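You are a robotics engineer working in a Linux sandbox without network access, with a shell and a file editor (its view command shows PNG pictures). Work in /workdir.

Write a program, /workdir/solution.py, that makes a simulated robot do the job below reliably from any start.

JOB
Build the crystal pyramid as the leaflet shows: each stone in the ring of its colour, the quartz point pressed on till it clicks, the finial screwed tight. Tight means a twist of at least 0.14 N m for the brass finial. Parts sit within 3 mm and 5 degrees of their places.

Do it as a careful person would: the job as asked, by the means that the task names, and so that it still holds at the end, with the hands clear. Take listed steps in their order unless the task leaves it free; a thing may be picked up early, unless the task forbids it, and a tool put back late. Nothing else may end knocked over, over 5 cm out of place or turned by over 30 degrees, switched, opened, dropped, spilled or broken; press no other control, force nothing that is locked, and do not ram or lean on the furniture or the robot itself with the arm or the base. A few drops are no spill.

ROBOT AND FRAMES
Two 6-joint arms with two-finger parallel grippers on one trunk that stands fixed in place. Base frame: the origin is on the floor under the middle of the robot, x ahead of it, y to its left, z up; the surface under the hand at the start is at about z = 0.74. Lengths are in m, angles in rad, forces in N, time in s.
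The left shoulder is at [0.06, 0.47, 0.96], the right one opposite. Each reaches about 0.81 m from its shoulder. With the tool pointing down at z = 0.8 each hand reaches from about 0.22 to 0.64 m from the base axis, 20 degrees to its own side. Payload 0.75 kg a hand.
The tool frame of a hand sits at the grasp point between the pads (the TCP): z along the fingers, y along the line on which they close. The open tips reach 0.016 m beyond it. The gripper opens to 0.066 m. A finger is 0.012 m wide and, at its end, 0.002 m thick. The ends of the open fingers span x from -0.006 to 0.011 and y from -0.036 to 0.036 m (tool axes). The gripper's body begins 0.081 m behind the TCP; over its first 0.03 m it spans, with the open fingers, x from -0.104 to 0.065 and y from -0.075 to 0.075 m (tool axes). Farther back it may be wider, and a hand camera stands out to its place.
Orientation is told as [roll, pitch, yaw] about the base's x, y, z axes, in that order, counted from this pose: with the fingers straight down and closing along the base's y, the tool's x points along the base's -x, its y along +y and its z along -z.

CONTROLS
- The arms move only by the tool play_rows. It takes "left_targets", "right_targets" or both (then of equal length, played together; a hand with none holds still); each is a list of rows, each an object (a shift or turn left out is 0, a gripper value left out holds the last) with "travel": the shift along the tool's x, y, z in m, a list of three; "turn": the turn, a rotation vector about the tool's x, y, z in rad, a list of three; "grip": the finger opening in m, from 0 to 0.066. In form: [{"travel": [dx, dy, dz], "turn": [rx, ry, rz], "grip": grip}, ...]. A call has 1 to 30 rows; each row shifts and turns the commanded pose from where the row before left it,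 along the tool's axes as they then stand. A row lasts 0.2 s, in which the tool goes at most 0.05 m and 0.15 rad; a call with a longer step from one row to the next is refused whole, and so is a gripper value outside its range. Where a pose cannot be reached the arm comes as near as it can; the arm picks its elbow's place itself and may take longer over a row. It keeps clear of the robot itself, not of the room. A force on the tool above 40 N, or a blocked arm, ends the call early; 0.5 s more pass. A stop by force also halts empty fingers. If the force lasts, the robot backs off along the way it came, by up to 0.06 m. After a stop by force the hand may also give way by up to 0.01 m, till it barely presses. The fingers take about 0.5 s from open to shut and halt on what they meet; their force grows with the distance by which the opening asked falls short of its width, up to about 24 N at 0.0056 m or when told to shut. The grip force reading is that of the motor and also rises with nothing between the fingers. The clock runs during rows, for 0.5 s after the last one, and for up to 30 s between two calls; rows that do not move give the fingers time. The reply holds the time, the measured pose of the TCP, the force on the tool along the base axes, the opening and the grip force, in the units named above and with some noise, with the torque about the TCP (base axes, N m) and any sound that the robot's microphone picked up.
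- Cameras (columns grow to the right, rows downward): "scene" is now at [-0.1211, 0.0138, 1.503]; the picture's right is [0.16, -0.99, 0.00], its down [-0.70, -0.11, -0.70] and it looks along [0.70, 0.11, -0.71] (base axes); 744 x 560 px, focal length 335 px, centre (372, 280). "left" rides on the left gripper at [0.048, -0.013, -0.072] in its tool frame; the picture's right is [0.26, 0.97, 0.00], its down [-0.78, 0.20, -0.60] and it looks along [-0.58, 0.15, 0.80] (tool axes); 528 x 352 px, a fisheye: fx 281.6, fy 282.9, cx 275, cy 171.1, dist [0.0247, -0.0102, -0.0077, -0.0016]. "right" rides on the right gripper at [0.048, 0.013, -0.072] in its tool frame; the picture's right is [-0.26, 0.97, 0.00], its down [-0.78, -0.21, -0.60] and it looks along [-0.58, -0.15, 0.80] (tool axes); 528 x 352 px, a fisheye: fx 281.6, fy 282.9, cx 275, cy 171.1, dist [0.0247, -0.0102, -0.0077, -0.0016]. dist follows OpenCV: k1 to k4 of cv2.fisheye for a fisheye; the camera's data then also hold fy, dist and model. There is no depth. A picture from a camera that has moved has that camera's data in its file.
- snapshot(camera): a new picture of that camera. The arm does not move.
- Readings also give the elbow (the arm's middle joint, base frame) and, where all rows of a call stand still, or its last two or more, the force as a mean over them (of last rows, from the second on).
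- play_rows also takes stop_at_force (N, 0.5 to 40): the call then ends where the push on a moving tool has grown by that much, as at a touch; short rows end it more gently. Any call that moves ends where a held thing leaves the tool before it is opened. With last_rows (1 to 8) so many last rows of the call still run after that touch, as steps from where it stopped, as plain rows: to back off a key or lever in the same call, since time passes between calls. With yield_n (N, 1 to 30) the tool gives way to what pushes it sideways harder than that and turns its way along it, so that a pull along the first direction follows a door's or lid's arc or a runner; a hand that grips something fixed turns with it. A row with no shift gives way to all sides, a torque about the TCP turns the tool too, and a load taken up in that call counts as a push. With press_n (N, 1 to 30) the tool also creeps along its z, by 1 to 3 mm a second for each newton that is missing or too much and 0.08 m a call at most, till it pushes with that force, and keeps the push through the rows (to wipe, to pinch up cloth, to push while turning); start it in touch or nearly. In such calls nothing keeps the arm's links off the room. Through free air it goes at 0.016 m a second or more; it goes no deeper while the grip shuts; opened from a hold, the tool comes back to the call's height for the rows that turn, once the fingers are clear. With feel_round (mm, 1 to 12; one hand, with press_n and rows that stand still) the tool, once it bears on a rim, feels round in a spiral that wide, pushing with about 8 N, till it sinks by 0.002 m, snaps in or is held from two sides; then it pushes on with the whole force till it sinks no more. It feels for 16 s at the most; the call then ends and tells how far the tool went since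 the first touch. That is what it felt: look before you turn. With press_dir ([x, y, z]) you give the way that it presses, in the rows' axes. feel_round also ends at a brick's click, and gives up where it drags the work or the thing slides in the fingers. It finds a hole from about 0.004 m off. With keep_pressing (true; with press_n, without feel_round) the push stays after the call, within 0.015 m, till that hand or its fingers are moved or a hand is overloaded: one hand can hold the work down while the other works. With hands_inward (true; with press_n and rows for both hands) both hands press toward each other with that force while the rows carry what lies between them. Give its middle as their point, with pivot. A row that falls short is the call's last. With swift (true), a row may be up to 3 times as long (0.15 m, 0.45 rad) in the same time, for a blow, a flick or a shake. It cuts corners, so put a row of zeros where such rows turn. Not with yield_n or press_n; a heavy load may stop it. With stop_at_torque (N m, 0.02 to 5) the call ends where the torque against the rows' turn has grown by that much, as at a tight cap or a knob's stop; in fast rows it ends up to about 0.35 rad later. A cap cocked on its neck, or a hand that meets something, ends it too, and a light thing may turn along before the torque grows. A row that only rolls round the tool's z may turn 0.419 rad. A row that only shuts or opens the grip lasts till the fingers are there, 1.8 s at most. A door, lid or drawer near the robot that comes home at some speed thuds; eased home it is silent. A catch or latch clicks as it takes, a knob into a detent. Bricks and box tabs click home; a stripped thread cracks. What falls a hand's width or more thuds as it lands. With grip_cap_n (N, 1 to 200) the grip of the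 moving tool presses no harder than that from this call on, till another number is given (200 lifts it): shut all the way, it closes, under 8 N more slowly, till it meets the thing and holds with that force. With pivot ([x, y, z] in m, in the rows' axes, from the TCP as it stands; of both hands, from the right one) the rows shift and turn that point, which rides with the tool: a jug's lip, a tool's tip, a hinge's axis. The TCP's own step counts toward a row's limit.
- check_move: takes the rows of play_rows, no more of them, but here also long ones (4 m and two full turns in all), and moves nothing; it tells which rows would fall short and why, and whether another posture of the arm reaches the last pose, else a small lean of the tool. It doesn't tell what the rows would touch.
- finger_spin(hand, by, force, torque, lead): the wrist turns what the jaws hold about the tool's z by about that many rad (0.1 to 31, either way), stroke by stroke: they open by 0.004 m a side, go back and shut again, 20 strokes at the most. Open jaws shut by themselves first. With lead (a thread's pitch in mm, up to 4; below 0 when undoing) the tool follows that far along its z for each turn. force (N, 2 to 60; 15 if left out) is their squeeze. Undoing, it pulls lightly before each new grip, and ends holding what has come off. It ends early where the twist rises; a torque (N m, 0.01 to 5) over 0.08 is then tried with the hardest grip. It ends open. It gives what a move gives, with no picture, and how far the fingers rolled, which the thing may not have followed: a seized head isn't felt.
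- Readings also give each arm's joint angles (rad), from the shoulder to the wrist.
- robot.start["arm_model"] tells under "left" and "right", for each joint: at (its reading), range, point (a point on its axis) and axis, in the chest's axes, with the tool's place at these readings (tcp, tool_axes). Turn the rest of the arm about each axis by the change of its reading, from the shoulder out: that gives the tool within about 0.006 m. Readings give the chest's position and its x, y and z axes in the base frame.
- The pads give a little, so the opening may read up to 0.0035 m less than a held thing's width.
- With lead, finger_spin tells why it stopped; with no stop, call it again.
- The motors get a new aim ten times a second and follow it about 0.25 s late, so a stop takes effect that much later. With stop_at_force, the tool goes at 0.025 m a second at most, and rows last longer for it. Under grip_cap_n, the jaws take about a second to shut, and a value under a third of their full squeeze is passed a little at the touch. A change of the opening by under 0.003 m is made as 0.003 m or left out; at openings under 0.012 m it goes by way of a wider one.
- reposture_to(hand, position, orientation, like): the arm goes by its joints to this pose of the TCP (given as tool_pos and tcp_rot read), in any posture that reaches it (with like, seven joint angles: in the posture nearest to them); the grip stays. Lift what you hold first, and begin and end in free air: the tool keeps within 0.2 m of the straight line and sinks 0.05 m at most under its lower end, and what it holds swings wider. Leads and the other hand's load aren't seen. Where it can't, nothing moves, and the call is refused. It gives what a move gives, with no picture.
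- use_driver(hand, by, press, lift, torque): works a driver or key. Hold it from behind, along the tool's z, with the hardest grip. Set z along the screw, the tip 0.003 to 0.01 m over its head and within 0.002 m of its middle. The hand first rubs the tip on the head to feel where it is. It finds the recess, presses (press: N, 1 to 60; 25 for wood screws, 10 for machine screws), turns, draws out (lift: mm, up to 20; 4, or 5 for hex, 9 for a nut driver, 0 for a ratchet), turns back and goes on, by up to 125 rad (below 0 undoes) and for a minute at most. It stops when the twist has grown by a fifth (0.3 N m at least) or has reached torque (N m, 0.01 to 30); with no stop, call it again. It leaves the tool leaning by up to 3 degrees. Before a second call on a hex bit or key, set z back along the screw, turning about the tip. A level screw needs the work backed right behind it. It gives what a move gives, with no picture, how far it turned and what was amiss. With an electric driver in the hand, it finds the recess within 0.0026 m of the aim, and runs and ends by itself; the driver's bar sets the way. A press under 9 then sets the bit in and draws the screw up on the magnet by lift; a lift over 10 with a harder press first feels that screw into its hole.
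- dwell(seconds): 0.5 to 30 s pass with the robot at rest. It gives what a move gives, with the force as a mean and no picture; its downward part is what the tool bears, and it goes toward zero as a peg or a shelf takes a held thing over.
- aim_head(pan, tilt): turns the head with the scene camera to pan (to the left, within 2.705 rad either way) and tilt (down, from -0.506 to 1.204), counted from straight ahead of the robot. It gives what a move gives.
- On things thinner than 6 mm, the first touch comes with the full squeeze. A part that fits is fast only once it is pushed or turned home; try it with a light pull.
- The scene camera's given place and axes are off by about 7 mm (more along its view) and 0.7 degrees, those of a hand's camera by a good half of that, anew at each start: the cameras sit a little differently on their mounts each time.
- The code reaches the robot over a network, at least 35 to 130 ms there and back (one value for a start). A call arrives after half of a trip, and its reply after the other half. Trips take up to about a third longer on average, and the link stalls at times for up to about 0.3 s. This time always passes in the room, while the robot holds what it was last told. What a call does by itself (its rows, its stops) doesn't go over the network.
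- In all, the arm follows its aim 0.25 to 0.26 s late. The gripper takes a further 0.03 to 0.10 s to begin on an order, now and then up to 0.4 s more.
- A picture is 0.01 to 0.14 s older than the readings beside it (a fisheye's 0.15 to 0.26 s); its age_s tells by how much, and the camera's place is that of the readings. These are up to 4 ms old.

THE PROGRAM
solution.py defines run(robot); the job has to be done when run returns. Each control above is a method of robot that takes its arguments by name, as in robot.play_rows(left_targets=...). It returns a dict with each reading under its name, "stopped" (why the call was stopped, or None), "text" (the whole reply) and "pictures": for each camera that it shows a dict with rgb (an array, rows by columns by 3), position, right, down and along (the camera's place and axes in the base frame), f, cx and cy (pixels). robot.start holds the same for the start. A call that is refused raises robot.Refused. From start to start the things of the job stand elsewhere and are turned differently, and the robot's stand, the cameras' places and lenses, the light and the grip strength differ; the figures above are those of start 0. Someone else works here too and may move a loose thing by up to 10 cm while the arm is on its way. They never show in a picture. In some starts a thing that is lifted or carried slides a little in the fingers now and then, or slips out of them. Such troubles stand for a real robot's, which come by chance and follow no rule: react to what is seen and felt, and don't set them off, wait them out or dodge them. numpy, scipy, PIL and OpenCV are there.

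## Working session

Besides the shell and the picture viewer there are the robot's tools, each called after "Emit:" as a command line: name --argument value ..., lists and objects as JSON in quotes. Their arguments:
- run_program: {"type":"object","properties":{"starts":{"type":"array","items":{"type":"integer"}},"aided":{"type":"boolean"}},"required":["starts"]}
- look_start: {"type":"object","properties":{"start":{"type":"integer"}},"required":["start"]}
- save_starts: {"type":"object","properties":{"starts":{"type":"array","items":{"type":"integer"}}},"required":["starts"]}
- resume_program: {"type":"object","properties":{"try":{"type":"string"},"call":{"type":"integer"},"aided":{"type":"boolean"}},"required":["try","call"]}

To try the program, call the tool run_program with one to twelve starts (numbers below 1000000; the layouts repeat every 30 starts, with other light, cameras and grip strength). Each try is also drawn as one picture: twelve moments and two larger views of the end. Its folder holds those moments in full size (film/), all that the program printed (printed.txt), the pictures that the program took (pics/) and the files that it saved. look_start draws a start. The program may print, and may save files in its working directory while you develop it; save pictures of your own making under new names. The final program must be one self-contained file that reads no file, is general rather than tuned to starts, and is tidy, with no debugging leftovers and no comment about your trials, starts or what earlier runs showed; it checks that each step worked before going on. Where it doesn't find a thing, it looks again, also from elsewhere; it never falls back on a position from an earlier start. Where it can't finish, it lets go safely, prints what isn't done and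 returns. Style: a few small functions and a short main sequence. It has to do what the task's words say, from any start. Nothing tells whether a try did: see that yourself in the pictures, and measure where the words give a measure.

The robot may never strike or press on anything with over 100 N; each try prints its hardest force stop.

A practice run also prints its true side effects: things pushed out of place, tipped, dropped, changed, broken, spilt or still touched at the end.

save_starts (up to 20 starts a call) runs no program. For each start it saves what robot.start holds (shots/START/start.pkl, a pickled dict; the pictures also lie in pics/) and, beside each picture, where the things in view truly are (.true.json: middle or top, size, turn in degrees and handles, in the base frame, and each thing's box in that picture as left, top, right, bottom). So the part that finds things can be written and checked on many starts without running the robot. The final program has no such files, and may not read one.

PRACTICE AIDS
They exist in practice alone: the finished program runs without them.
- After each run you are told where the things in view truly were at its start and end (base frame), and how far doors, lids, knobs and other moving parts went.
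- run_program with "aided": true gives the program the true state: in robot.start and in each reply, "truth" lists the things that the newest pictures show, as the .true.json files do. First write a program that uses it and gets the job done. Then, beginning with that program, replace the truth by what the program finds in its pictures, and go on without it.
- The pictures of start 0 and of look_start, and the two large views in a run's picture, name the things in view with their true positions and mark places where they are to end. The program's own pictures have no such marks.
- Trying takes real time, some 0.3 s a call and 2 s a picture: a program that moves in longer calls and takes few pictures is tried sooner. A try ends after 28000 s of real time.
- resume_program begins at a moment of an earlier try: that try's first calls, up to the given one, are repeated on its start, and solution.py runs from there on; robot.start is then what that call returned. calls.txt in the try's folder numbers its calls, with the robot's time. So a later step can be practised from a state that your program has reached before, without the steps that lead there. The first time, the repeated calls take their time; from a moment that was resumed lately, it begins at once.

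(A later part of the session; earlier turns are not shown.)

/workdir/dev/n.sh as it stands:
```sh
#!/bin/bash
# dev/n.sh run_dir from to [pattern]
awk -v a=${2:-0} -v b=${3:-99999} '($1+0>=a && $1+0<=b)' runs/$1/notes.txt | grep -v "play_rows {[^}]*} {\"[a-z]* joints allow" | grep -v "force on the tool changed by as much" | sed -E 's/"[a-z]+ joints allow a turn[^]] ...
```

```bash
cd /workdir
for s in 124 141 142 143 145 146 147 149 154 157; do grep "TROUBLE" runs/018_start$s/notes.txt | awk -v s=$s '{$1=$1; print s, $0}' | cut -c1-100; done; for s in 124 141 142 143 145 146 147 149 154 157; do echo $s $(tail -1 runs/018_start$s/notes.txt); done
```

```text
124 478 906 TROUBLE the purple stone has slipped out of the fingers
124 550 1092 TROUBLE the purple stone sits askew in the fingers
124 629 1258 TROUBLE the green stone sits askew in the fingers
124 1014 2020 TROUBLE the plinth is not where it was
141 182 379 TROUBLE the coil has moved
142 206 404 TROUBLE the quartz point is not where it was
143 128 286 TROUBLE the green stone has moved
143 324 706 TROUBLE the quartz point is not to be seen
143 875 1763 TROUBLE the plinth is not where it was
145 428 820 TROUBLE the pink stone sits askew in the fingers
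146 619 1147 TROUBLE the tie frame has moved
147 469 886 TROUBLE the pink stone sits askew in the fingers
147 598 1133 TROUBLE the green stone has slipped out of the fingers
147 848 1585 TROUBLE the pyramid frame has slipped out of the fingers
147 902 1714 TROUBLE the pyramid frame has slipped out of the fingers
149 227 460 TROUBLE the quartz point is not where it was
149 690 1318 TROUBLE the tie frame has slipped out of the fingers
149 749 1471 TROUBLE the plinth is not where it was
149 804 1607 TROUBLE the tie frame has slipped out of the fingers
154 282 558 TROUBLE the place of the quartz point is out of reach
154 525 1038 TROUBLE the pink stone has slipped out of the fingers
154 590 1189 TROUBLE the green stone has moved
154 972 1962 TROUBLE the finial has slipped out of the fingers
157 364 741 TROUBLE the pink stone has moved
157 628 1242 TROUBLE the pyramid frame is not in the fingers
124 1059 2126 END cpu 314.11
141 826 1659 END cpu 255.46
142 839 1614 END cpu 232.11
143 1028 2112 END cpu 300.82
145 871 1713 END cpu 256.19
146 841 1626 END cpu 232.18
147 1110 2159 END cpu 292.74
149 1033 2123 END cpu 295.55
154 1097 2175 END cpu 290.4
157 868 1771 END cpu 264.39
```

```bash
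cd /workdir && cat src/d_vision.py src/e_survey.py
```

```text
# ---------------------------------------------------------------------------------------------- pictures

# Colour classes against the mat: mean and spread of log(red / blue), log(red * blue / green ** 2) and log(brightness).
PALETTE = [
    ('mat', 0.00, 0.00, -0.03, 0.04, 0.025, 0.14), ('mat', 0.05, 0.00, -0.45, 0.07, 0.035, 0.25),
    ('wood', 0.34, -0.03, 0.15, 0.05, 0.03, 0.10), ('wood', 0.49, -0.03, -0.15, 0.09, 0.035, 0.18),
    ('walnut', 0.44, 0.15, -0.52, 0.10, 0.04, 0.14), ('walnut', 0.40, 0.12, -1.10, 0.15, 0.06, 0.35),
    ('black', 0.00, 0.10, -1.40, 0.16, 0.08, 0.45),
    ('white', -0.02, 0.12, 0.05, 0.06, 0.03, 0.25), ('white', -0.12, 0.15, -0.60, 0.07, 0.035, 0.22),
    ('copper', 0.50, 0.12, -0.10, 0.16, 0.05, 0.20), ('copper', 0.76, 0.16, -0.41, 0.11, 0.04, 0.20),
    ('copper', 1.00, 0.11, -0.62, 0.16, 0.06, 0.25),
    ('brass', 0.64, -0.29, 0.00, 0.18, 0.10, 0.22), ('brass', 1.12, -0.53, -0.42, 0.18, 0.08, 0.22),
    ('blue', -0.88, 0.39, -1.08, 0.18, 0.06, 0.32), ('blue', -0.59, 0.48, -0.62, 0.16, 0.07, 0.18),
    ('pink', 0.25, 0.56, -0.10, 0.07, 0.09, 0.28), ('purple', -0.22, 0.98, -0.60, 0.09, 0.14, 0.30),
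    ('green', -0.13, -0.58, -0.40, 0.10, 0.12, 0.15), ('green', -0.27, -0.88, -0.92, 0.09, 0.12, 0.28),
]
# From afar, thin copper and the wound disc blend into other browns.
BLENDS = {'copper': ('copper', 'walnut'), 'black': ('black', 'copper', 'walnut')}
CLASSES = list(dict.fromkeys(row[0] for row in PALETTE))


def sample(image, pixels):
    flat = pixels.reshape(-1, 2).astype('f4')
    padded = np.resize(flat, (len(flat) // 512 + 1, 512, 2))
    values = cv2.remap(image, padded, None, cv2.INTER_LINEAR, borderMode=cv2.BORDER_REPLICATE)
    return values.reshape(-1, *image.shape[2:])[:len(flat)].reshape(*pixels.shape[:-1], *image.shape[2:])


class Picture:
    """A picture with its lens and its camera's pose; a hand's picture also knows where the fingers are."""

    def __init__(self, data, pose, mount=None, opening=0.0):
        self.rgb, self.pose, self.mount = data['rgb'], pose, mount
        self.focal = np.array([data['f'], data.get('fy', data['f'])])
        self.centre = np.array([data['cx'], data['cy']])
        self.fisheye = np.r_[np.array(data['dist'])[::-1], 1] if mount is not None else None
        self.circle = 1.02 * data['f'] if mount is not None else np.inf
        self.fingers = hand_blocks(opening)[:4] if mount is not None else []
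        self.light = cv2.GaussianBlur((self.rgb.astype('f4') / 128) ** 2.2, (0, 0), 0.7)
        self.likeness = None

    def project(self, points):
        local = carry(inv(self.pose), points)
        if self.fisheye is None:
            return self.centre + self.focal * local[..., :2] / np.maximum(local[..., 2:], 0.01)
        angle = np.minimum(np.arctan2(norm(local[..., :2], axis=-1), local[..., 2]), 1.35)[..., None]
        return self.centre + self.focal * unit(local[..., :2]) * angle * np.polyval(self.fisheye, angle ** 2)

    def shows(self, points, others=(), margin=0.001):
        """Tells which points lie in the picture, clear of the fingers and of other things."""
        pixels, eye = self.project(points), self.pose[:3, 3]
        seen = (pixels > 4).all(1) & (pixels < np.array(self.rgb.shape[1::-1]) - 5).all(1) & (norm(pixels - self.centre, axis=1) < self.circle)
        if self.fingers:
            to_tool = self.mount @ inv(self.pose)
            seen[seen] = ~meets_blocks(self.fingers, self.mount[:3, 3], (points[seen] - eye) @ to_tool[:3, :3].T, margin)
        rays = points - eye - 0.002 * unit(points - eye)
        for thing in others:
            seen[seen] = ~thing.shape.hides(carry(inv(thing.pose), eye), rays[seen] @ thing.pose[:3, :3], margin)
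        return seen

    def clear_pixels(self):
        """The pixels that lie inside the lens's circle and clear of the fingers, as ones."""
        height, width = self.rgb.shape[:2]
        if self.fisheye is None:
            return np.ones((height, width), 'f4')
        spots = (np.mgrid[1.5:width:4, 1.5:height:4].T.reshape(-1, 2) - self.centre) / self.focal
        angles = np.linspace(0, 1.35, 50)
        angle = np.interp(norm(spots, axis=1), angles * np.polyval(self.fisheye, angles ** 2), angles)[:, None]
        clear = self.shows(carry(self.pose, 0.2 * np.c_[unit(spots) * np.sin(angle), np.cos(angle)]), margin=0.002)
        return cv2.resize(clear.reshape(-1, len(np.arange(1.5, width, 4))).astype('f4'), (width, height))

    def like(self, names):
        return self.likeness[..., [CLASSES.index(name) for name in names]].sum(2, dtype='f4') / 255

    def classify(self, mat):
        """Works out, for each pixel, how likely each colour class is."""
        logs = np.log((cv2.GaussianBlur(self.rgb.astype('f4'), (0, 0), 0.6) + 6) / (mat + 6)).astype('f4')
        traits = logs @ np.array([[1, 1, 0.5], [0, -2, 0.5], [-1, 1, 0]], 'f4')
        odds = np.zeros((*logs.shape[:2], len(CLASSES)), 'f4')
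        for name, *numbers in PALETTE:
            mean, spread = np.array(numbers, 'f4').reshape(2, 3)
            odds[..., CLASSES.index(name)] += (1 + (((traits - mean) / spread) ** 2).sum(2) / 8) ** -5.5 / spread.prod() ** 0.5
        self.likeness = (255 * odds / (odds.sum(2, keepdims=True) + 1e-3)).astype('u1')


def mat_colour(pictures):
    """The colour of the cutting mat, the least red of the large surfaces in front of the robot."""
    points = slab_points(0.33, 0.55, -0.3, 0.4, TABLE)
    colours = np.concatenate([sample(picture.rgb, picture.project(points[picture.shows(points)])) for picture in pictures]) + 6.0
    colours = colours[colours[:, 1] > 0.6 * np.median(colours[:, 1])]
    redness = np.log(colours[:, 0] / colours[:, 1])
    return np.median(colours[np.abs(redness - np.percentile(redness, 15)) < 0.035], 0) - 6


def outline(picture, shape, pose, others):
    """The visible edge samples of a thing: places, pixels, picture normals, and whether they bound its silhouette."""
    eye = carry(inv(pose), picture.pose[:3, 3])
    edges = np.concatenate([shape.rims, *(side_edges(solid, eye) for solid in shape.solids)])
    step = unit(np.cross(edges[:, :3] - eye, edges[:, 3:]))
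    hit = [meets_solids(shape.solids, eye, 3 * (edges[:, :3] + sign * 1e-4 * step - eye)) for sign in (1, -1)]
    edges[hit[0], 3:] *= -1
    marks = shape.marks[~meets_solids(shape.solids, eye, 0.99 * (shape.marks[:, :3] - eye))]
    edges = np.r_[edges[hit[0] != hit[1]], marks]
    bounds = np.arange(len(edges)) < len(edges) - len(marks)
    points = carry(pose, edges[:, :3])
    seen = picture.shows(points, others)
    points, pixels = points[seen], picture.project(points[seen])
    along = unit(picture.project(points + 1e-4 * unit(edges[seen, 3:]) @ pose[:3, :3].T) - pixels)
    return points, pixels, np.c_[-along[:, 1], along[:, 0]], bounds[seen]


def find_edges(picture, pixels, normals, radius, favour=1.0):
    """Looks along each normal for the best step in colour; gives its distance in pixels and its contrast."""
    steps = np.arange(-radius - 1, radius + 1.01, 0.5)
    line = sample(picture.light, pixels[:, None] + normals[:, None] * steps[:, None])
    slope = norm(line[:, 2:] - line[:, :-2], axis=2)
    contrast = slope / (norm(line[:, 1:-1], axis=2) + 0.15)
    steps, rows = steps[1:-1], np.arange(len(pixels))
    peak = np.pad((slope[:, 1:-1] >= slope[:, 2:]) & (slope[:, 1:-1] >= slope[:, :-2]), ((0, 0), (1, 1)))
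    merit = peak * np.minimum(contrast, 0.3) * favour * np.exp(-0.5 * (steps / radius) ** 2)
    best = merit.argmax(1).clip(1, len(steps) - 2)
    a, b, c = (slope[rows, best + k] for k in (-1, 0, 1))
    return steps[best] + 0.25 * (a - c) / np.minimum(a - 2 * b + c, -1e-9), (peak * contrast)[rows, best]


def colour_steps(picture, shape, pixels, normals, bounds, radius):
    """Along each normal, how much each place looks like the step from the thing's colours to others."""
    own = picture.like(set(shape.colours))
    steps = np.arange(-radius - 2.5, radius + 2.51, 0.5)
    line = sample(own, pixels[:, None] + normals[:, None] * steps[:, None])
    return np.where(bounds[:, None], 0.2 + line[:, :-8] * (1 - line[:, 8:]), 1)


def edge_equations(picture, shape, pose, others, radius):
    """For each edge sample: how it moves with the pose and with a blur of the outline, its miss, and its contrast."""
    points, pixels, normals, bounds = outline(picture, shape, pose, others)
    favour = colour_steps(picture, shape, pixels, normals, bounds, radius) if shape.colours else 1.0
    shift = np.stack([((picture.project(points + 1e-6 * axis) - pixels) * normals).sum(1) / 1e-6 for axis in pose[:3, :3].T], 1)
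    return np.column_stack([shift, np.cross(carry(inv(pose), points), shift), bounds, *find_edges(picture, pixels, normals, radius, favour)])


def fit(pictures, shape, prior, spread, others=(), radii=(6, 4, 3, 2, 2), about=np.eye(4)):
    """Lays a thing's edges on those in the pictures, letting it shift and turn by some spread about a frame of its own.

    Gives the pose, the share of its edges that were found, and the information matrix of the pictures.
    """
    back = about[:3, :3].T
    scaled = np.block([[back, back @ np.cross(about[:3, 3], np.eye(3))], [0 * back, back]]) / np.array(spread)[:, None]
    pose, stiffness = prior, block_diag(scaled.T @ scaled, 4)
    for radius in radii:
        rows = np.concatenate([edge_equations(picture, shape, pose, others, radius) for picture in pictures])
        slopes, misses, clear = rows[:, :7], rows[:, 7], rows[:, 8] > 0.06
        change, rough, strayed = np.zeros(7), 0.00015 * norm(slopes[:, :3], axis=1), np.r_[screw(inv(prior) @ pose), 0]
        noise = np.hypot(0.25 * radius, rough)
        for scale in (4, 2, 1, 1, 1):
            weights = clear / (1 + ((misses - slopes @ change) / (scale * noise)) ** 2) ** 2 / (2 * noise) ** 2
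            information = slopes.T @ (slopes * weights[:, None])
            change = np.linalg.solve(information + stiffness, slopes.T @ (weights * misses) - stiffness @ strayed)
        pose = pose @ frame(change[:3], change[3:6])
    found = clear & (np.abs(misses - slopes @ change) < np.hypot(0.9, 3 * rough))
    return pose, found.sum() / (len(found) + 8), information[:6, :6]


def support(pictures, shape, pose, others):
    """How much of a thing's outline the pictures bear out, less half of what they do not, in stretches of six pixels."""
    total = 0
    for picture in pictures:
        _, pixels, normals, bounds = outline(picture, shape, pose, others)
        misses, contrasts = find_edges(picture, pixels, normals, 2, colour_steps(picture, shape, pixels, normals, bounds, 2))
        found = (contrasts > 0.06) & (np.abs(misses) < 1.5)
        total += len(np.unique(pixels[found] // 6, axis=0)) - len(np.unique(pixels[~found] // 6, axis=0)) / 2
    return total


def challenge(favourite, margin, pictures, shape, starts, spread, others, pivot):
    """Fits a thing from other starts, about a pivot. Gives the best of these fits if it beats the favourite by a margin, else that."""
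    rivals = [fit(pictures, shape, start, spread, others, (18, 12, 8, 6, 4, 3, 2, 2), inv(start) @ pivot) for start in starts]
    return max([favourite] + [rival for rival in rivals if rival[1] > 0.5],
               key=lambda result: support(pictures, shape, result[0], others) + margin * (result is favourite))


def colour_match(pictures, shape, pose, others=()):
    """How much the pictures show a thing's own colours where it should be."""
    total, count = 0.0, 0.5
    for picture, colour in itertools.product(pictures, sorted({colour for colour, _ in shape.spots})):
        spots, eye = np.array([place for own, place in shape.spots if own == colour]), carry(inv(pose), picture.pose[:3, 3])
        points = carry(pose, spots[~meets_solids(shape.solids[np.array(shape.colours, str) != colour], eye, spots - eye)])
        likeness = sample(picture.like(BLENDS.get(colour, (colour,))), picture.project(points[picture.shows(points, others)]))
        total, count = total + likeness.sum(), count + len(likeness)
    return total / count


class Survey:
    """The colours that several pictures show over a patch of the table, layer by layer."""
    CELL = 0.002

    def __init__(self, pictures, low, high, known=()):
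        counts = np.ceil((np.array(high) - low) / self.CELL / 4).astype(int)
        self.grid = low + self.CELL * np.indices(4 * counts).transpose(1, 2, 0)
        self.coarse = self.grid[::4, ::4] + 1.5 * self.CELL
        self.views, self.layers = [(picture, self.cover(picture, known)) for picture in pictures], {}

    @staticmethod
    def cover(picture, known):
        """The pixels of a picture that neither the fingers nor a known thing hide."""
        free = picture.clear_pixels()
        if len(known):
            sizes = 0.005 * picture.focal[0] / norm(known - picture.pose[:3, 3], axis=1)
            for (u, v), size in zip(picture.project(known).round().astype(int).tolist(), np.ceil(sizes).astype(int).tolist()):
                cv2.circle(free, (u, v), size, 0, -1)
        return free

    def layer(self, level, names):
        """At one height, the mean likeness to some colour classes, and where anything was seen."""
        if (level, names) not in self.layers:
            points = np.dstack([self.coarse, np.full(self.coarse.shape[:2], TABLE + 0.005 * level)])
            total = np.zeros(self.grid.shape, 'f4')
            for picture, free in self.views:
                where = np.dstack([picture.project(points), 1 / norm(points - picture.pose[:3, 3], axis=2)]).astype('f4')
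                u, v, nearness = cv2.split(cv2.resize(where, None, fx=4, fy=4))
                total += cv2.remap(np.dstack([picture.like(names) * free, free]), u, v, cv2.INTER_LINEAR) * nearness[..., None]
            self.layers[level, names] = total / (total[..., 1:] + 1)
        return self.layers[level, names]

    def gather(self, probes, doubt):
        """For each cell, the mean likeness at probes (classes, place) set about it; unseen ones count against it by the doubt."""
        sums = np.zeros(self.grid.shape, 'f4')
        for names, place in probes:
            shifts = [round(x / self.CELL) for x in place[:2]]
            target = tuple(slice(max(-k, 0), max(n - max(k, 0), 0)) for k, n in zip(shifts, sums.shape))
            source = tuple(slice(max(k, 0), max(n + min(k, 0), 0)) for k, n in zip(shifts, sums.shape))
            sums[target] += self.layer(round(place[2] / 0.005), names)[source]
        return sums[..., 0] / (sums[..., 1] + doubt * (len(probes) - sums[..., 1]))

    def search(self, shape, stances, count=1, level=0.0):
        """The likeliest places of a thing in one of the stances, on the table or on a level above it, as pairs of score and pose."""
        best, choice = np.zeros(self.grid.shape[:2], 'f4'), np.zeros(self.grid.shape[:2], int)
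        blends, ground = ({}, ('mat', 'wood', 'walnut')) if level else (BLENDS, ('mat', 'wood'))
        stances = [raised(stance, level) for stance in stances]
        for number, stance in enumerate(stances):
            own = self.gather([(blends.get(colour, (colour,)), carry(stance, place)) for colour, place in shape.spots], 0.8)
            around = self.gather([(ground, place) for place in halo(carry(stance, shape.skin), level)], 0.3)
            score = cv2.GaussianBlur(own * (0.1 + around), (0, 0), 1)
            choice[score > best] = number
            best = np.maximum(best, score)
        for _ in range(count):
            cell = np.unravel_index(best.argmax(), best.shape)
            yield best[cell], frame((*self.grid[cell], TABLE)) @ stances[choice[cell]]
            best[norm(self.grid - self.grid[cell], axis=2) < 0.025] = 0


def halo(points, level):
    """Places on a level just clear of the footprint of some points."""
    (x0, y0), (x1, y1) = points[:, :2].min(0) - 0.012, points[:, :2].max(0) + 0.012
    places = slab_points(x0, x1, y0, y1, level)
    gaps = KDTree(points[:, :2]).query(places[:, :2])[0]
    places = places[(gaps > 0.006) & (gaps < 0.014)]
    return places[np.random.RandomState(0).permutation(len(places))[:28]]
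```

```bash
cd /workdir && for a in "124 543 550" "124 622 629" "145 421 428" "147 462 469" "127 409 416"; do set -- $a; echo "== $a"; N=200 dev/n.sh 018_start$1 $2 $3 | grep -v put_aside | awk '/fit #/{k=$4" "$5; if(k!=p){c=0}; p=k; c++; if(c>1 && substr($6,2)+0<0.55) next} {print}' | cut -c1-120 | head -16; done
```

```text
== 124 543 550
 543 1075 grip 18.0
 544 1077 insert left [315 142 756] 
 550 1092 fit #118 PLINTH q0.91 c0.90 [0.2 1.1 0.8 -0.7 -1.6 2.2]
 550 1092 fit #118 purple q0.71 c0.68 [0.1 -0.2 0.7 -7.7 -4.1 -0. ]
 550 1092 fit #118 purple q0.71 c0.65 [0.7 -1.4 1.2 -53.2 -30.6 -0. ]
 550 1092 fit #118 purple q0.78 c0.66 [-0.6 0.7 0.6 50.2 29.2 -0.2]
 550 1092 fit #118 purple q0.68 c0.67 [1.5 -2.5 2.1 -114.2 -65.9 0.1]
 550 1092 fit #118 purple q0.78 c0.70 [-1.9 2.8 0.2 139.1 80.3 -0.2]
 550 1092 fit #118 purple q0.65 c0.65 [2.5 -4.2 3.4 -219.4 -126.6 0.1]
 550 1092 fit #118 purple q0.67 c0.79 [-4.6 7.4 -1.7 215.2 124.8 -0.4]
 550 1092 fit #118 purple q0.61 c0.75 [-1. 1.7 -0.1 -11.2 -6.5 -0. ]
 550 1092 fit #118 purple q0.74 c0.66 [0.6 -1.2 8.5 -70. -39.7 -0.1]
 550 1092 fit #118 purple q0.76 c0.68 [-0.8 1. 7.9 37.2 22.4 -0.3]
 550 1092 fit #118 purple q0.64 c0.68 [1.4 -2.4 9.3 -127.8 -73.5 0. ]
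 550 1092 fit #118 purple q0.79 c0.71 [-2.2 3.3 7.4 125.2 74. -0.8]
 550 1092 fit #118 purple q0.68 c0.66 [2.4 -4.3 10.3 -237.7 -135.9 0.4]
== 124 622 629
 622 1247 touch [-1.8 1.7 -0.8] z 18.76 [-0.7 1. 2.2]
 623 1248 grip 18.3
 624 1250 insert left [375 82 756] 
 629 1258 fit #137 PLINTH q0.89 c0.86 [-1.1 -0.5 0.7 0.1 0.4 -0.6]
 629 1258 fit #137 green q0.71 c0.93 [-1.4 0.1 -0. 0. 30.2 0.1]
 629 1258 fit #137 green q0.73 c0.93 [-2.2 0.1 1. 0.2 37. 0.1]
 629 1258 fit #137 green q0.82 c0.93 [0.1 0.1 0.2 0.3 3.8 0.2]
 629 1258 fit #137 green q0.76 c0.93 [-4.7 -0. 1.4 0.2 175.2 0. ]
 629 1258 fit #137 green q0.83 c0.93 [3. 0.2 0.2 0.2 -122.4 0.2]
 629 1258 fit #137 green q0.65 c0.92 [-4.6 -0.1 2.1 0.1 172.4 -0.1]
 629 1258 fit #137 green q0.73 c0.92 [8.2 0.2 -1.9 0.8 -137.3 -0.2]
 629 1258 fit #137 green q0.59 c0.96 [1.3 0.1 -0.3 -0.3 -32.9 -0. ]
 629 1258 fit #137 green q0.84 c0.93 [-1.9 0.1 7.8 0.3 64.2 0.2]
 629 1258 fit #137 green q0.78 c0.93 [0.8 0.1 7.5 0.5 -41.9 0.1]
 629 1258 fit #137 green q0.73 c0.94 [-4.5 0.1 8.7 0.3 184.3 0.2]
 629 1258 fit #137 green q0.82 c0.93 [3.5 0.2 7.4 0.5 -103.7 0.1]
== 145 421 428
 422 811 touch [-0.2 -0.6 0.7] z 28.73 [0.1 -0.8 1.2]
 423 813 touch MET [0.5 -1.6 9.7] z 27.24 [-1.6 0.4 5.7]
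 423 813 check_landing left 
 424 813 fit #93 PLINTH q0.85 c0.80 [-0.2 0.1 -0. -0.1 0.5 -1.3]
 424 813 fit #93 pink q0.77 c0.56 [-0.6 0.2 0. 11.5 -15.5 0. ]
 426 816 fit #94 PLINTH q0.94 c0.92 [-0. 0.2 0.5 -0.6 0. 2. ]
 426 816 fit #94 pink q0.71 c0.72 [0.5 -0.1 0.3 0.2 -21.8 0.2]
 426 816 fit #94 pink q0.69 c0.73 [0.5 -0.1 -0.2 0.1 -45.3 0.5]
 426 816 fit #94 pink q0.65 c0.75 [-2.5 -0.1 -0.9 0.8 61.7 -0.5]
 426 816 fit #94 pink q0.68 c0.72 [3.5 0. 0.9 0.7 -164.1 1.8]
 426 816 fit #94 pink q0.69 c0.77 [-5.9 -0.3 -1. -0.1 173.5 -2.1]
 426 816 fit #94 pink q0.78 c0.71 [6.2 0.1 1.8 1. -295.7 3.1]
 426 816 fit #94 pink q0.58 c0.75 [-2.7 -0.2 -0.4 -0.1 85.4 -1.1]
 426 816 fit #94 pink q0.63 c0.70 [0.7 0.1 1.4 0.2 -43.8 0.4]
 426 816 fit #94 pink q0.65 c0.73 [0.4 -0.1 7.4 -0.4 -51. 0.5]
 426 816 fit #94 pink q0.65 c0.75 [-2.6 -0.1 6.9 -0.1 60.8 -0.8]
== 147 462 469
 462 873 touch [-2.1 1.3 -2.7] z 17.33 [-4. 3.1 0.7]
 463 874 grip 18.4
 464 876 insert left [315 176 756] 
 469 886 fit #98 PLINTH q0.92 c0.91 [0.1 -0.1 -0.2 -0.7 -0.1 2.3]
 469 886 fit #98 pink q0.71 c0.90 [-0.6 0.6 1. 4.5 7. 0.4]
 469 886 fit #98 pink q0.88 c0.88 [-3.7 2.2 2. 34.7 59.9 0. ]
 469 886 fit #98 pink q0.90 c0.87 [-2.3 1.5 1.6 2.6 4.7 0.3]
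 469 886 fit #98 pink q0.82 c0.87 [-5.3 3. 2.6 80.3 138.8 -0.2]
 469 886 fit #98 pink q0.87 c0.88 [-0.9 0.7 1.6 -41.9 -68.8 1.2]
 469 886 fit #98 pink q0.82 c0.86 [-6.7 3.7 3.6 117. 202.4 -0.5]
 469 886 fit #98 pink q0.68 c0.88 [0.7 -0.3 2.1 -16.6 -28. 0.2]
 469 886 fit #98 pink q0.62 c0.84 [1.2 -0.6 0.3 2.7 5.1 0.1]
 469 886 fit #98 pink q0.86 c0.88 [-3.7 2.1 10.1 27.4 47.2 -0.1]
 469 886 fit #98 pink q0.91 c0.87 [-2.2 1.4 9.6 -0.1 -0.8 0.1]
 469 886 fit #98 pink q0.82 c0.87 [-5.2 2.9 10.6 76. 131.6 -0.2]
 469 886 fit #98 pink q0.82 c0.86 [-6.6 3.6 11.7 106.5 185.4 -0.4]
== 127 409 416
 409 802 touch [-0.1 -0.6 -1. ] z 18.63 [0.5 -0.6 1.6]
 410 803 grip 18.7
 411 805 insert left [243 113 756] 
 416 813 fit #85 PLINTH q0.92 c0.89 [0.7 -0.9 -0. 0.7 -1.3 1.4]
 416 813 fit #85 purple q0.69 c0.61 [-0.2 -0.2 0.2 1. -1.9 0. ]
 416 813 fit #85 purple q0.75 c0.67 [1.2 1.3 -0.5 77.9 -78.5 -0. ]
 416 813 fit #85 purple q0.77 c0.68 [-0.8 -0.8 -0.9 -17.2 16.6 -0.1]
 416 813 fit #85 purple q0.64 c0.58 [1.8 1.8 1.2 92.1 -93.6 0.3]
 416 813 fit #85 purple q0.76 c0.75 [-2.8 -2.9 -1.7 -74.3 73.9 -0.2]
 416 813 fit #85 purple q0.67 c0.58 [3.4 3.5 2.7 175.7 -177.6 0.6]
 416 813 fit #85 purple q0.63 c0.75 [-2.3 -2.5 -1.7 -34.3 34.4 0. ]
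 416 813 fit #85 purple q0.75 c0.68 [1.1 1.2 7.2 79.8 -80.4 0. ]
 416 813 fit #85 purple q0.78 c0.70 [-1. -1.1 6.6 -13.8 12.5 -0.2]
 416 813 fit #85 purple q0.69 c0.61 [1.7 1.6 8.1 103.4 -104.8 0.3]
 416 813 fit #85 purple q0.79 c0.76 [-3. -3.3 6. -75.1 73.5 -0.5]
 416 813 fit #85 purple q0.63 c0.59 [3.5 3.5 9.8 188.2 -189.7 0.5]
```

```bash
cd /workdir && cat dev/held_eval.py dev/S.py | cut -c1-240; cat dev/ins.py | cut -c1-200; cat dev/build.py
```

```text
import sys; sys.path.insert(0,'/workdir/dev')
from held import *
snug=[0.001, 0.0003, 0.0015, 0.006, 0.04, 0.01]
def support(p,sh,pose,others):
    eye = carry(inv(pose), p.pose[:3, 3])
    pts,px,nr,b=outline(p,sh,pose,others)
    if not len(pts): return 0,0
    miss,con=find_edges(p,px,nr,2,colour_steps(p,sh,px,nr,b,2)); ok=(con>0.06)&(np.abs(miss)<1.5)
    cells=lambda x: len(np.unique((x//6).astype(int),axis=0))
    return cells(px[ok]),cells(px[~ok])
D=sorted(glob.glob('/workdir/runs/01[57]_start*'))[int(sys.argv[1])::2]; OUT=[]
for d in D:
    for k,P in held(d):
        if k[5]>0.66: continue
        p=picture_of(d,P); sh=shape_of(k[2]); prior=k[3]; others=[O(n,q) for n,q in k[7] if n]
        pads=inv(prior)@p.pose@inv(p.mount)@PAD; R=[]; t0=time.time()
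        for turn in (0,-0.15,0.15,-0.3,0.3,-0.55,0.55):
            for dz in (0,0.008,0.016):
                st=prior@pads@frame((0,0,dz),(0,turn,0))@inv(pads)
                pose,q,_=fit([p],sh,st,np.hypot(snug,[0.004,0,0.006,0,0.12,0]),others,(18,12,8,6,4,3,2,2),pads)
                R.append((q,turn,dz,screw(inv(prior@pads)@pose@pads)*1e3,pose,support(p,sh,pose,others),colour_match([p],sh,pose,others)))
        OUT.append((d,k,P,R,support(p,sh,k[4],others),colour_match([p],sh,k[4],others)))
pickle.dump(OUT,open('/tmp/held%s.pkl'%sys.argv[1],'wb'))
import glob as _g, pickle, json, sys, time
for _f in sorted(_g.glob('/workdir/src/*.py')): exec(compile(open(_f).read(),_f,'exec'))
np.set_printoptions(precision=2,suppress=True,linewidth=200)
glob=_g
def loadpic(f):
    f=f[:-4] if f.endswith('.png') else f
    p=json.load(open(f+'.json')); p['rgb']=cv2.imread(f+'.png')[...,::-1].copy(); return p
def campose(p):
    T=np.eye(4); T[:3,:3]=Rotation.from_matrix(np.array([p['right'],p['down'],p['along']]).T).as_matrix(); T[:3,3]=p['position']; return T
def draw(pic,items,box=None,scale=3,others=(),gamma=1):
    im=cv2.resize((255*(pic.rgb[...,::-1]/255.)**gamma).astype('u1'),None,fx=scale,fy=scale,interpolation=cv2.INTER_CUBIC); allp=[]
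    for shape,pose in items:
        P,uv,nr,b=outline(pic,shape,pose,others); allp.append(uv)
        for (u,v),k in zip((uv+.5)*scale-.5,b): cv2.circle(im,(int(round(u)),int(round(v))),0 if scale<3 else 1,(255,255,0) if k else (0,255,0),-1)
    if box:
        uv=np.concatenate(allp); c=(uv.min(0)+uv.max(0))/2*scale if len(uv) else np.array([0,0]); im=cv2.getRectSubPix(im,(box,box),tuple(np.round(c)))
    return im
def grid(ims,out,cols=4):
    h=max(i.shape[0] for i in ims); w=max(i.shape[1] for i in ims); M=np.zeros((-(-len(ims)//cols)*h,cols*w,3),'u1')
    for k,im in enumerate(ims): M[k//cols*h:k//cols*h+im.shape[0],k%cols*w:k%cols*w+im.shape[1]]=im
    cv2.imwrite(out,M)
def readlog(d):
    out=[]
    with open(d+'/log.pkl','rb') as f:
        while True:
            try: out.append(pickle.load(f))
            except EOFError: return out
def kept(d):
    out=[]
    with open(d+'/keep.pkl','rb') as f:
        while True:
            try: out.append(pickle.load(f))
            except EOFError: return out
"""ins.py runprefix : one line for each insertion"""
import sys,glob,re
for d in sorted(glob.glob('/workdir/runs/%s_start*'%sys.argv[1])):
    name=None; cur=None
    for l in open(d+'/notes.txt'):
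        w=l.split()
        if len(w)<3: continue
        t=re.sub(r' +',' ',' '.join(w[2:])).replace('[ ','[').replace(' ]',']')
        if w[2]=='fit_part': name=' '.join(w[3:])
        if w[2]=='insert': cur=[d.split('start')[1],w[0],name[:7],w[3][0]]
        elif cur is not None:
            if w[2]=='touch':
                m=re.match(r'touch (MET)? ?\[(\S+) (\S+) (\S+)\] z (\S+) \[(\S+) (\S+) (\S+)\]',t)
                if m[1]: cur.append('T(%s,%s z%.0f F%.0f)'%(m[2],m[3],float(m[5]),float(m[8])))
                elif float(m[4])>3 or 0: cur.append('t(z%.0f)'%float(m[5]))
                t0=int(w[1])
            if w[2]=='check_landing': cur.append('L')
            if w[2]=='pressed':
                m=re.search(r'\[(\S+) (\S+) (\S+)\] z (\S+)',t); cur.append('P(%s,%s z%.0f %ds)'%(m[1],m[2],float(m[4]),int(w[1])-t0))
            if w[2]=='check_seat' or w[2]=='TROUBLE':
                cur.append(t[t.index(next(k for k in ('FITTED','SEATED','NONE','LOOSE') if k in t)):] if w[2]=='check_seat' else t[8:50]); print(*cur); cur=None
import sys,glob
TRACED="\nTRACED = 'get_bearings calibrate look_around fit_part ferry pick set_down insert take_stock look_for put_aside post_watcher screw_tight click_home inspect straighten check_landing wring'.split()\n"
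def source(): return ''.join(open(f).read() for f in sorted(glob.glob('/workdir/src/*.py')))
def traced(extra=''): return source()+extra+TRACED+open('/workdir/dev/trace.py').read()
if __name__=='__main__':
    open('/workdir/solution.py','w').write((source() if sys.argv[1:]==['final'] else traced(''.join(open(f).read() for f in sys.argv[1:]))).rstrip()+'\n')
```

```bash
cd /workdir && for a in "142 190 206" "149 205 227" "143 290 324" "154 262 282"; do set -- $a; echo "== $a"; N=400 dev/n.sh 018_start$1 $2 $3 | grep -v "put_aside\|PLINTH" | awk '/fit #/{k=$4" "$5; if(k!=p){c=0}; p=k; c++; if(c>2) next} {print}' | cut -c1-130 | tail -24; done
```

```text
== 142 190 206
 191 383 fit #46 COIL q0.67 c0.80 [-0. 0.6 0.2 15.5 -0.1 -0. ]
 191 383 fit #46 COIL q0.70 c0.80 [-0. 0.6 0.3 19.4 0. -0. ]
 193 385 fit #47 COIL q0.72 c0.80 [-0. 0.5 0.2 12.6 0.6 -0. ]
 193 385 fit #47 COIL q0.70 c0.80 [-0. 0.1 -0.2 -0.1 0.8 0. ]
 195 389 touch [-0.8 -0. 0.2] z 72.14 [-0.5 1.2 0.7]
 196 392 touch MET [1.2 -0.8 5.2] z 36.23 [0.8 -2.2 2.8]
 200 396 fit #48 COIL q0.76 c0.94 [0.4 -0.8 0.1 -6.7 18.2 -0. ]
 200 396 fit #48 COIL q0.76 c0.94 [0.4 -0.8 0.1 -6.9 18.2 -0. ]
 200 396 check_seat coil FITTED [0.4 -0.8 0.1 -6.7 18.2 -0. ]
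 200 396 fit_part quartz point 
 200 396 seating quartz point ideal plan(1.6 left 0)
 200 396 seating quartz point plan(2.2 left 0)
 200 396 pick left quartz point [2 0 30] [267 218 740]
 206 404 fit #49 QUARTZ q0.72 c0.30 [1. -0.5 -0.2 0. -0.1 -0. ]
 206 404 fit #49 QUARTZ q0.72 c0.30 [-1. 1.5 -0.2 0.1 -0.1 -0. ]
 206 404 search quartz point 0.12@[268 218 740]
 206 404 TROUBLE the quartz point is not where it was
 206 404 take_stock 
 206 404 look_around 
== 149 205 227
 206 425 touch [0.5 -2.7 1.3] z 19.36 [0.6 -0.3 1.5]
 207 426 touch [-1.8 2.2 -3.3] z 9.8 [-2.3 2.2 1.7]
 208 427 grip 17.5
 209 430 insert left [437 175 776] 
 212 436 fit #49 COIL q0.75 c0.87 [-0.1 -0.7 0.9 -16.2 -0.3 -0.2]
 212 436 fit #49 COIL q0.78 c0.86 [0.1 -1.7 0.5 -48.3 -0.1 0.1]
 214 438 fit #50 COIL q0.76 c0.86 [0. -0.1 -0.1 0.4 -0.3 -0. ]
 214 438 fit #50 COIL q0.79 c0.85 [-0. 0. -0.1 4.7 -0.4 -0.2]
 216 441 touch [1.2 -1.2 1.1] z 73.76 [0.8 0. 1.3]
 217 445 touch MET [0.6 -0.6 3.7] z 35.42 [0.5 -0.6 3.3]
 221 449 fit #51 COIL q0.76 c0.94 [0.1 -0.1 -0. 7.3 -12.3 -0. ]
 221 449 fit #51 COIL q0.76 c0.94 [0.1 -0.1 -0. 7.8 -12.3 -0. ]
 221 449 check_seat coil FITTED [0.1 -0.1 -0. 7.3 -12.3 -0. ]
 221 449 fit_part quartz point 
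 221 449 seating quartz point ideal plan(1.6 left 0)
 221 449 seating quartz point plan(2.0 left 0)
 221 449 pick left quartz point [-1 -1 30] [422 406 740]
 227 460 fit #52 QUARTZ q0.66 c0.11 [-0.4 -0.3 -0.2 -0.1 -0. 0. ]
 227 460 fit #52 QUARTZ q0.67 c0.11 [0.1 -2.2 -0.2 -0.1 -0. 0. ]
 227 460 search quartz point 0.02@[423 406 740]
 227 460 TROUBLE the quartz point is not where it was
 227 460 take_stock 
 227 460 look_around 
== 143 290 324
 303 658 grip 17.5
 304 660 insert left [350 161 802] 
 308 674 fit #73 QUARTZ q0.66 c0.82 [0.4 -0. -0.6 1. -10.7 0.1]
 308 674 fit #73 QUARTZ q0.54 c0.83 [0.2 -0.1 -1.4 -0.1 -13. 0.1]
 310 676 fit #74 QUARTZ q0.62 c0.76 [0.1 -0.1 0.1 0.1 0.4 0.2]
 310 676 fit #74 QUARTZ q0.58 c0.77 [-1.4 0. -1.6 -0.2 145. -0.2]
 312 680 touch [0.7 0.4 -3.8] z 68.1 [-0.6 3.1 0.3]
 313 681 touch [0.1 0.1 2.1] z 58.55 [-0.2 -0.1 3.6]
 313 681 click_home left 
 315 686 pressed push (26, 0) [-1.5 0.7 -0.4] z 58.3 [-1.3 0.6 8. ] j6 2.25 T 0.00 gf 30 
 317 694 pressed push (30, 0.004) [-22. 19.6 -47. ] z 11.45 [-1.5 -0.3 9.5] j6 2.45 T -0.04 gf 30 
 318 700 > play_rows {'press_n': 25.88222610232162} {'stopped': 'stopped in row 28 (left hand): the force on the tool passed its l
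 319 701 > reposture_to {} {'stops so far': '1, the hardest at 42 N'}
 319 701 pressed push (32, 0.007) [-1.7 0.8 -0.3] z 11.45 [-0.1 -1.2 4.9] j6 2.53 T 0.00 gf 30 
 320 702 > play_rows {} {'stops so far': '1, the hardest at 42 N'}
 321 703 > play_rows {} {'stops so far': '1, the hardest at 42 N'}
 322 705 > play_rows {} {'stops so far': '1, the hardest at 42 N'}
 323 706 > play_rows {} {'stops so far': '1, the hardest at 42 N'}
 324 706 fit #75 QUARTZ q0.40 c0.19 [-0.3 0.8 0.8 -7.9 -2.8 0. ]
 324 706 fit #75 QUARTZ q0.43 c0.19 [-0.3 0.8 0.7 -7.6 -3. -0. ]
 324 706 check_seat quartz point NONE 
 324 706 TROUBLE the quartz point is not to be seen
 324 706 take_stock 
 324 706 look_around 
== 154 262 282
 262 529 grip 18.0
 263 531 insert right [376 141 802] 
 266 538 fit #56 QUARTZ q0.69 c0.60 [-0.2 -0.1 0.6 -6.9 -10.3 -1.4]
 266 538 fit #56 QUARTZ q0.72 c0.59 [-0.4 0.2 1.1 -28.2 -29.4 -0.5]
 268 540 fit #57 QUARTZ q0.70 c0.62 [-0.1 -0.1 0.6 -8.5 -13.5 -2. ]
 268 540 fit #57 QUARTZ q0.68 c0.62 [-0. 0.1 0.3 -8. -10.1 -0.7]
 270 544 touch [1. -0.8 -0.7] z 71.85 [0.4 1.2 1.7]
 271 545 touch MET [-0.4 0.9 13.9] z 70.92 [-2.7 -5.6 -0.3]
 271 545 check_landing right 
 272 545 fit #58 QUARTZ q0.68 c0.58 [0.1 -0.2 0. 3.3 -1.2 0. ]
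 274 548 fit #59 QUARTZ q0.66 c0.54 [-0.3 0.2 0.2 3.5 5.1 0.5]
 274 548 fit #59 QUARTZ q0.73 c0.54 [-0.4 0.3 0.2 8.4 10. 0.5]
 276 550 fit #60 QUARTZ q0.70 c0.50 [0.2 -0.1 -0.1 -3.9 -6. -0.6]
 276 550 fit #60 QUARTZ q0.76 c0.50 [0.4 -0.3 0.1 -23.1 -23.4 0.3]
 278 555 touch [-0.6 -1.8 -1.2] z 70.93 [0.8 3.5 0.6]
 279 556 touch MET [0.4 1.2 17.4] z 74.02 [-3.8 -6.2 -0.2]
 279 556 check_landing right 
 280 556 fit #61 QUARTZ q0.45 c0.52 [0.8 -0.9 0.1 -13. 23.1 -0. ]
 282 558 fit #62 QUARTZ q0.63 c0.49 [0.2 -0.4 1. -13.4 -13. -0.3]
 282 558 fit #62 QUARTZ q0.73 c0.51 [-1.2 1.2 3.8 -86.8 -95.8 -5.2]
 282 558 TROUBLE the place of the quartz point is out of reach
 282 558 resting quartz point plan(3.4 right 25)
 282 558 set_down right [303 -9 740] 
```

```bash
cd /workdir && python3 dev/pv.py 018_start143 73 74 75 s=3 c=3 box=420 && cp /tmp/v.png /tmp/a.png && python3 dev/pv.py 018_start154 57 58 61 s=3 c=3 box=420 && cp /tmp/v.png /tmp/b.png && python3 dev/pv.py 018_start142 49 s=3 c=3 box=420 && cp /tmp/v.png /tmp/c.png && python3 dev/pv.py 018_start149 52 s=3 c=3 box=420 && python3 -c "
import cv2,numpy as np
a,b,c,d=[cv2.imread('/tmp/%s.png'%n) for n in 'abcv']; c[:,420:840]=d[:,:420]
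cv2.imwrite('/tmp/v.png',np.vstack([a,b,c]))"
```

```text
(no output)
```

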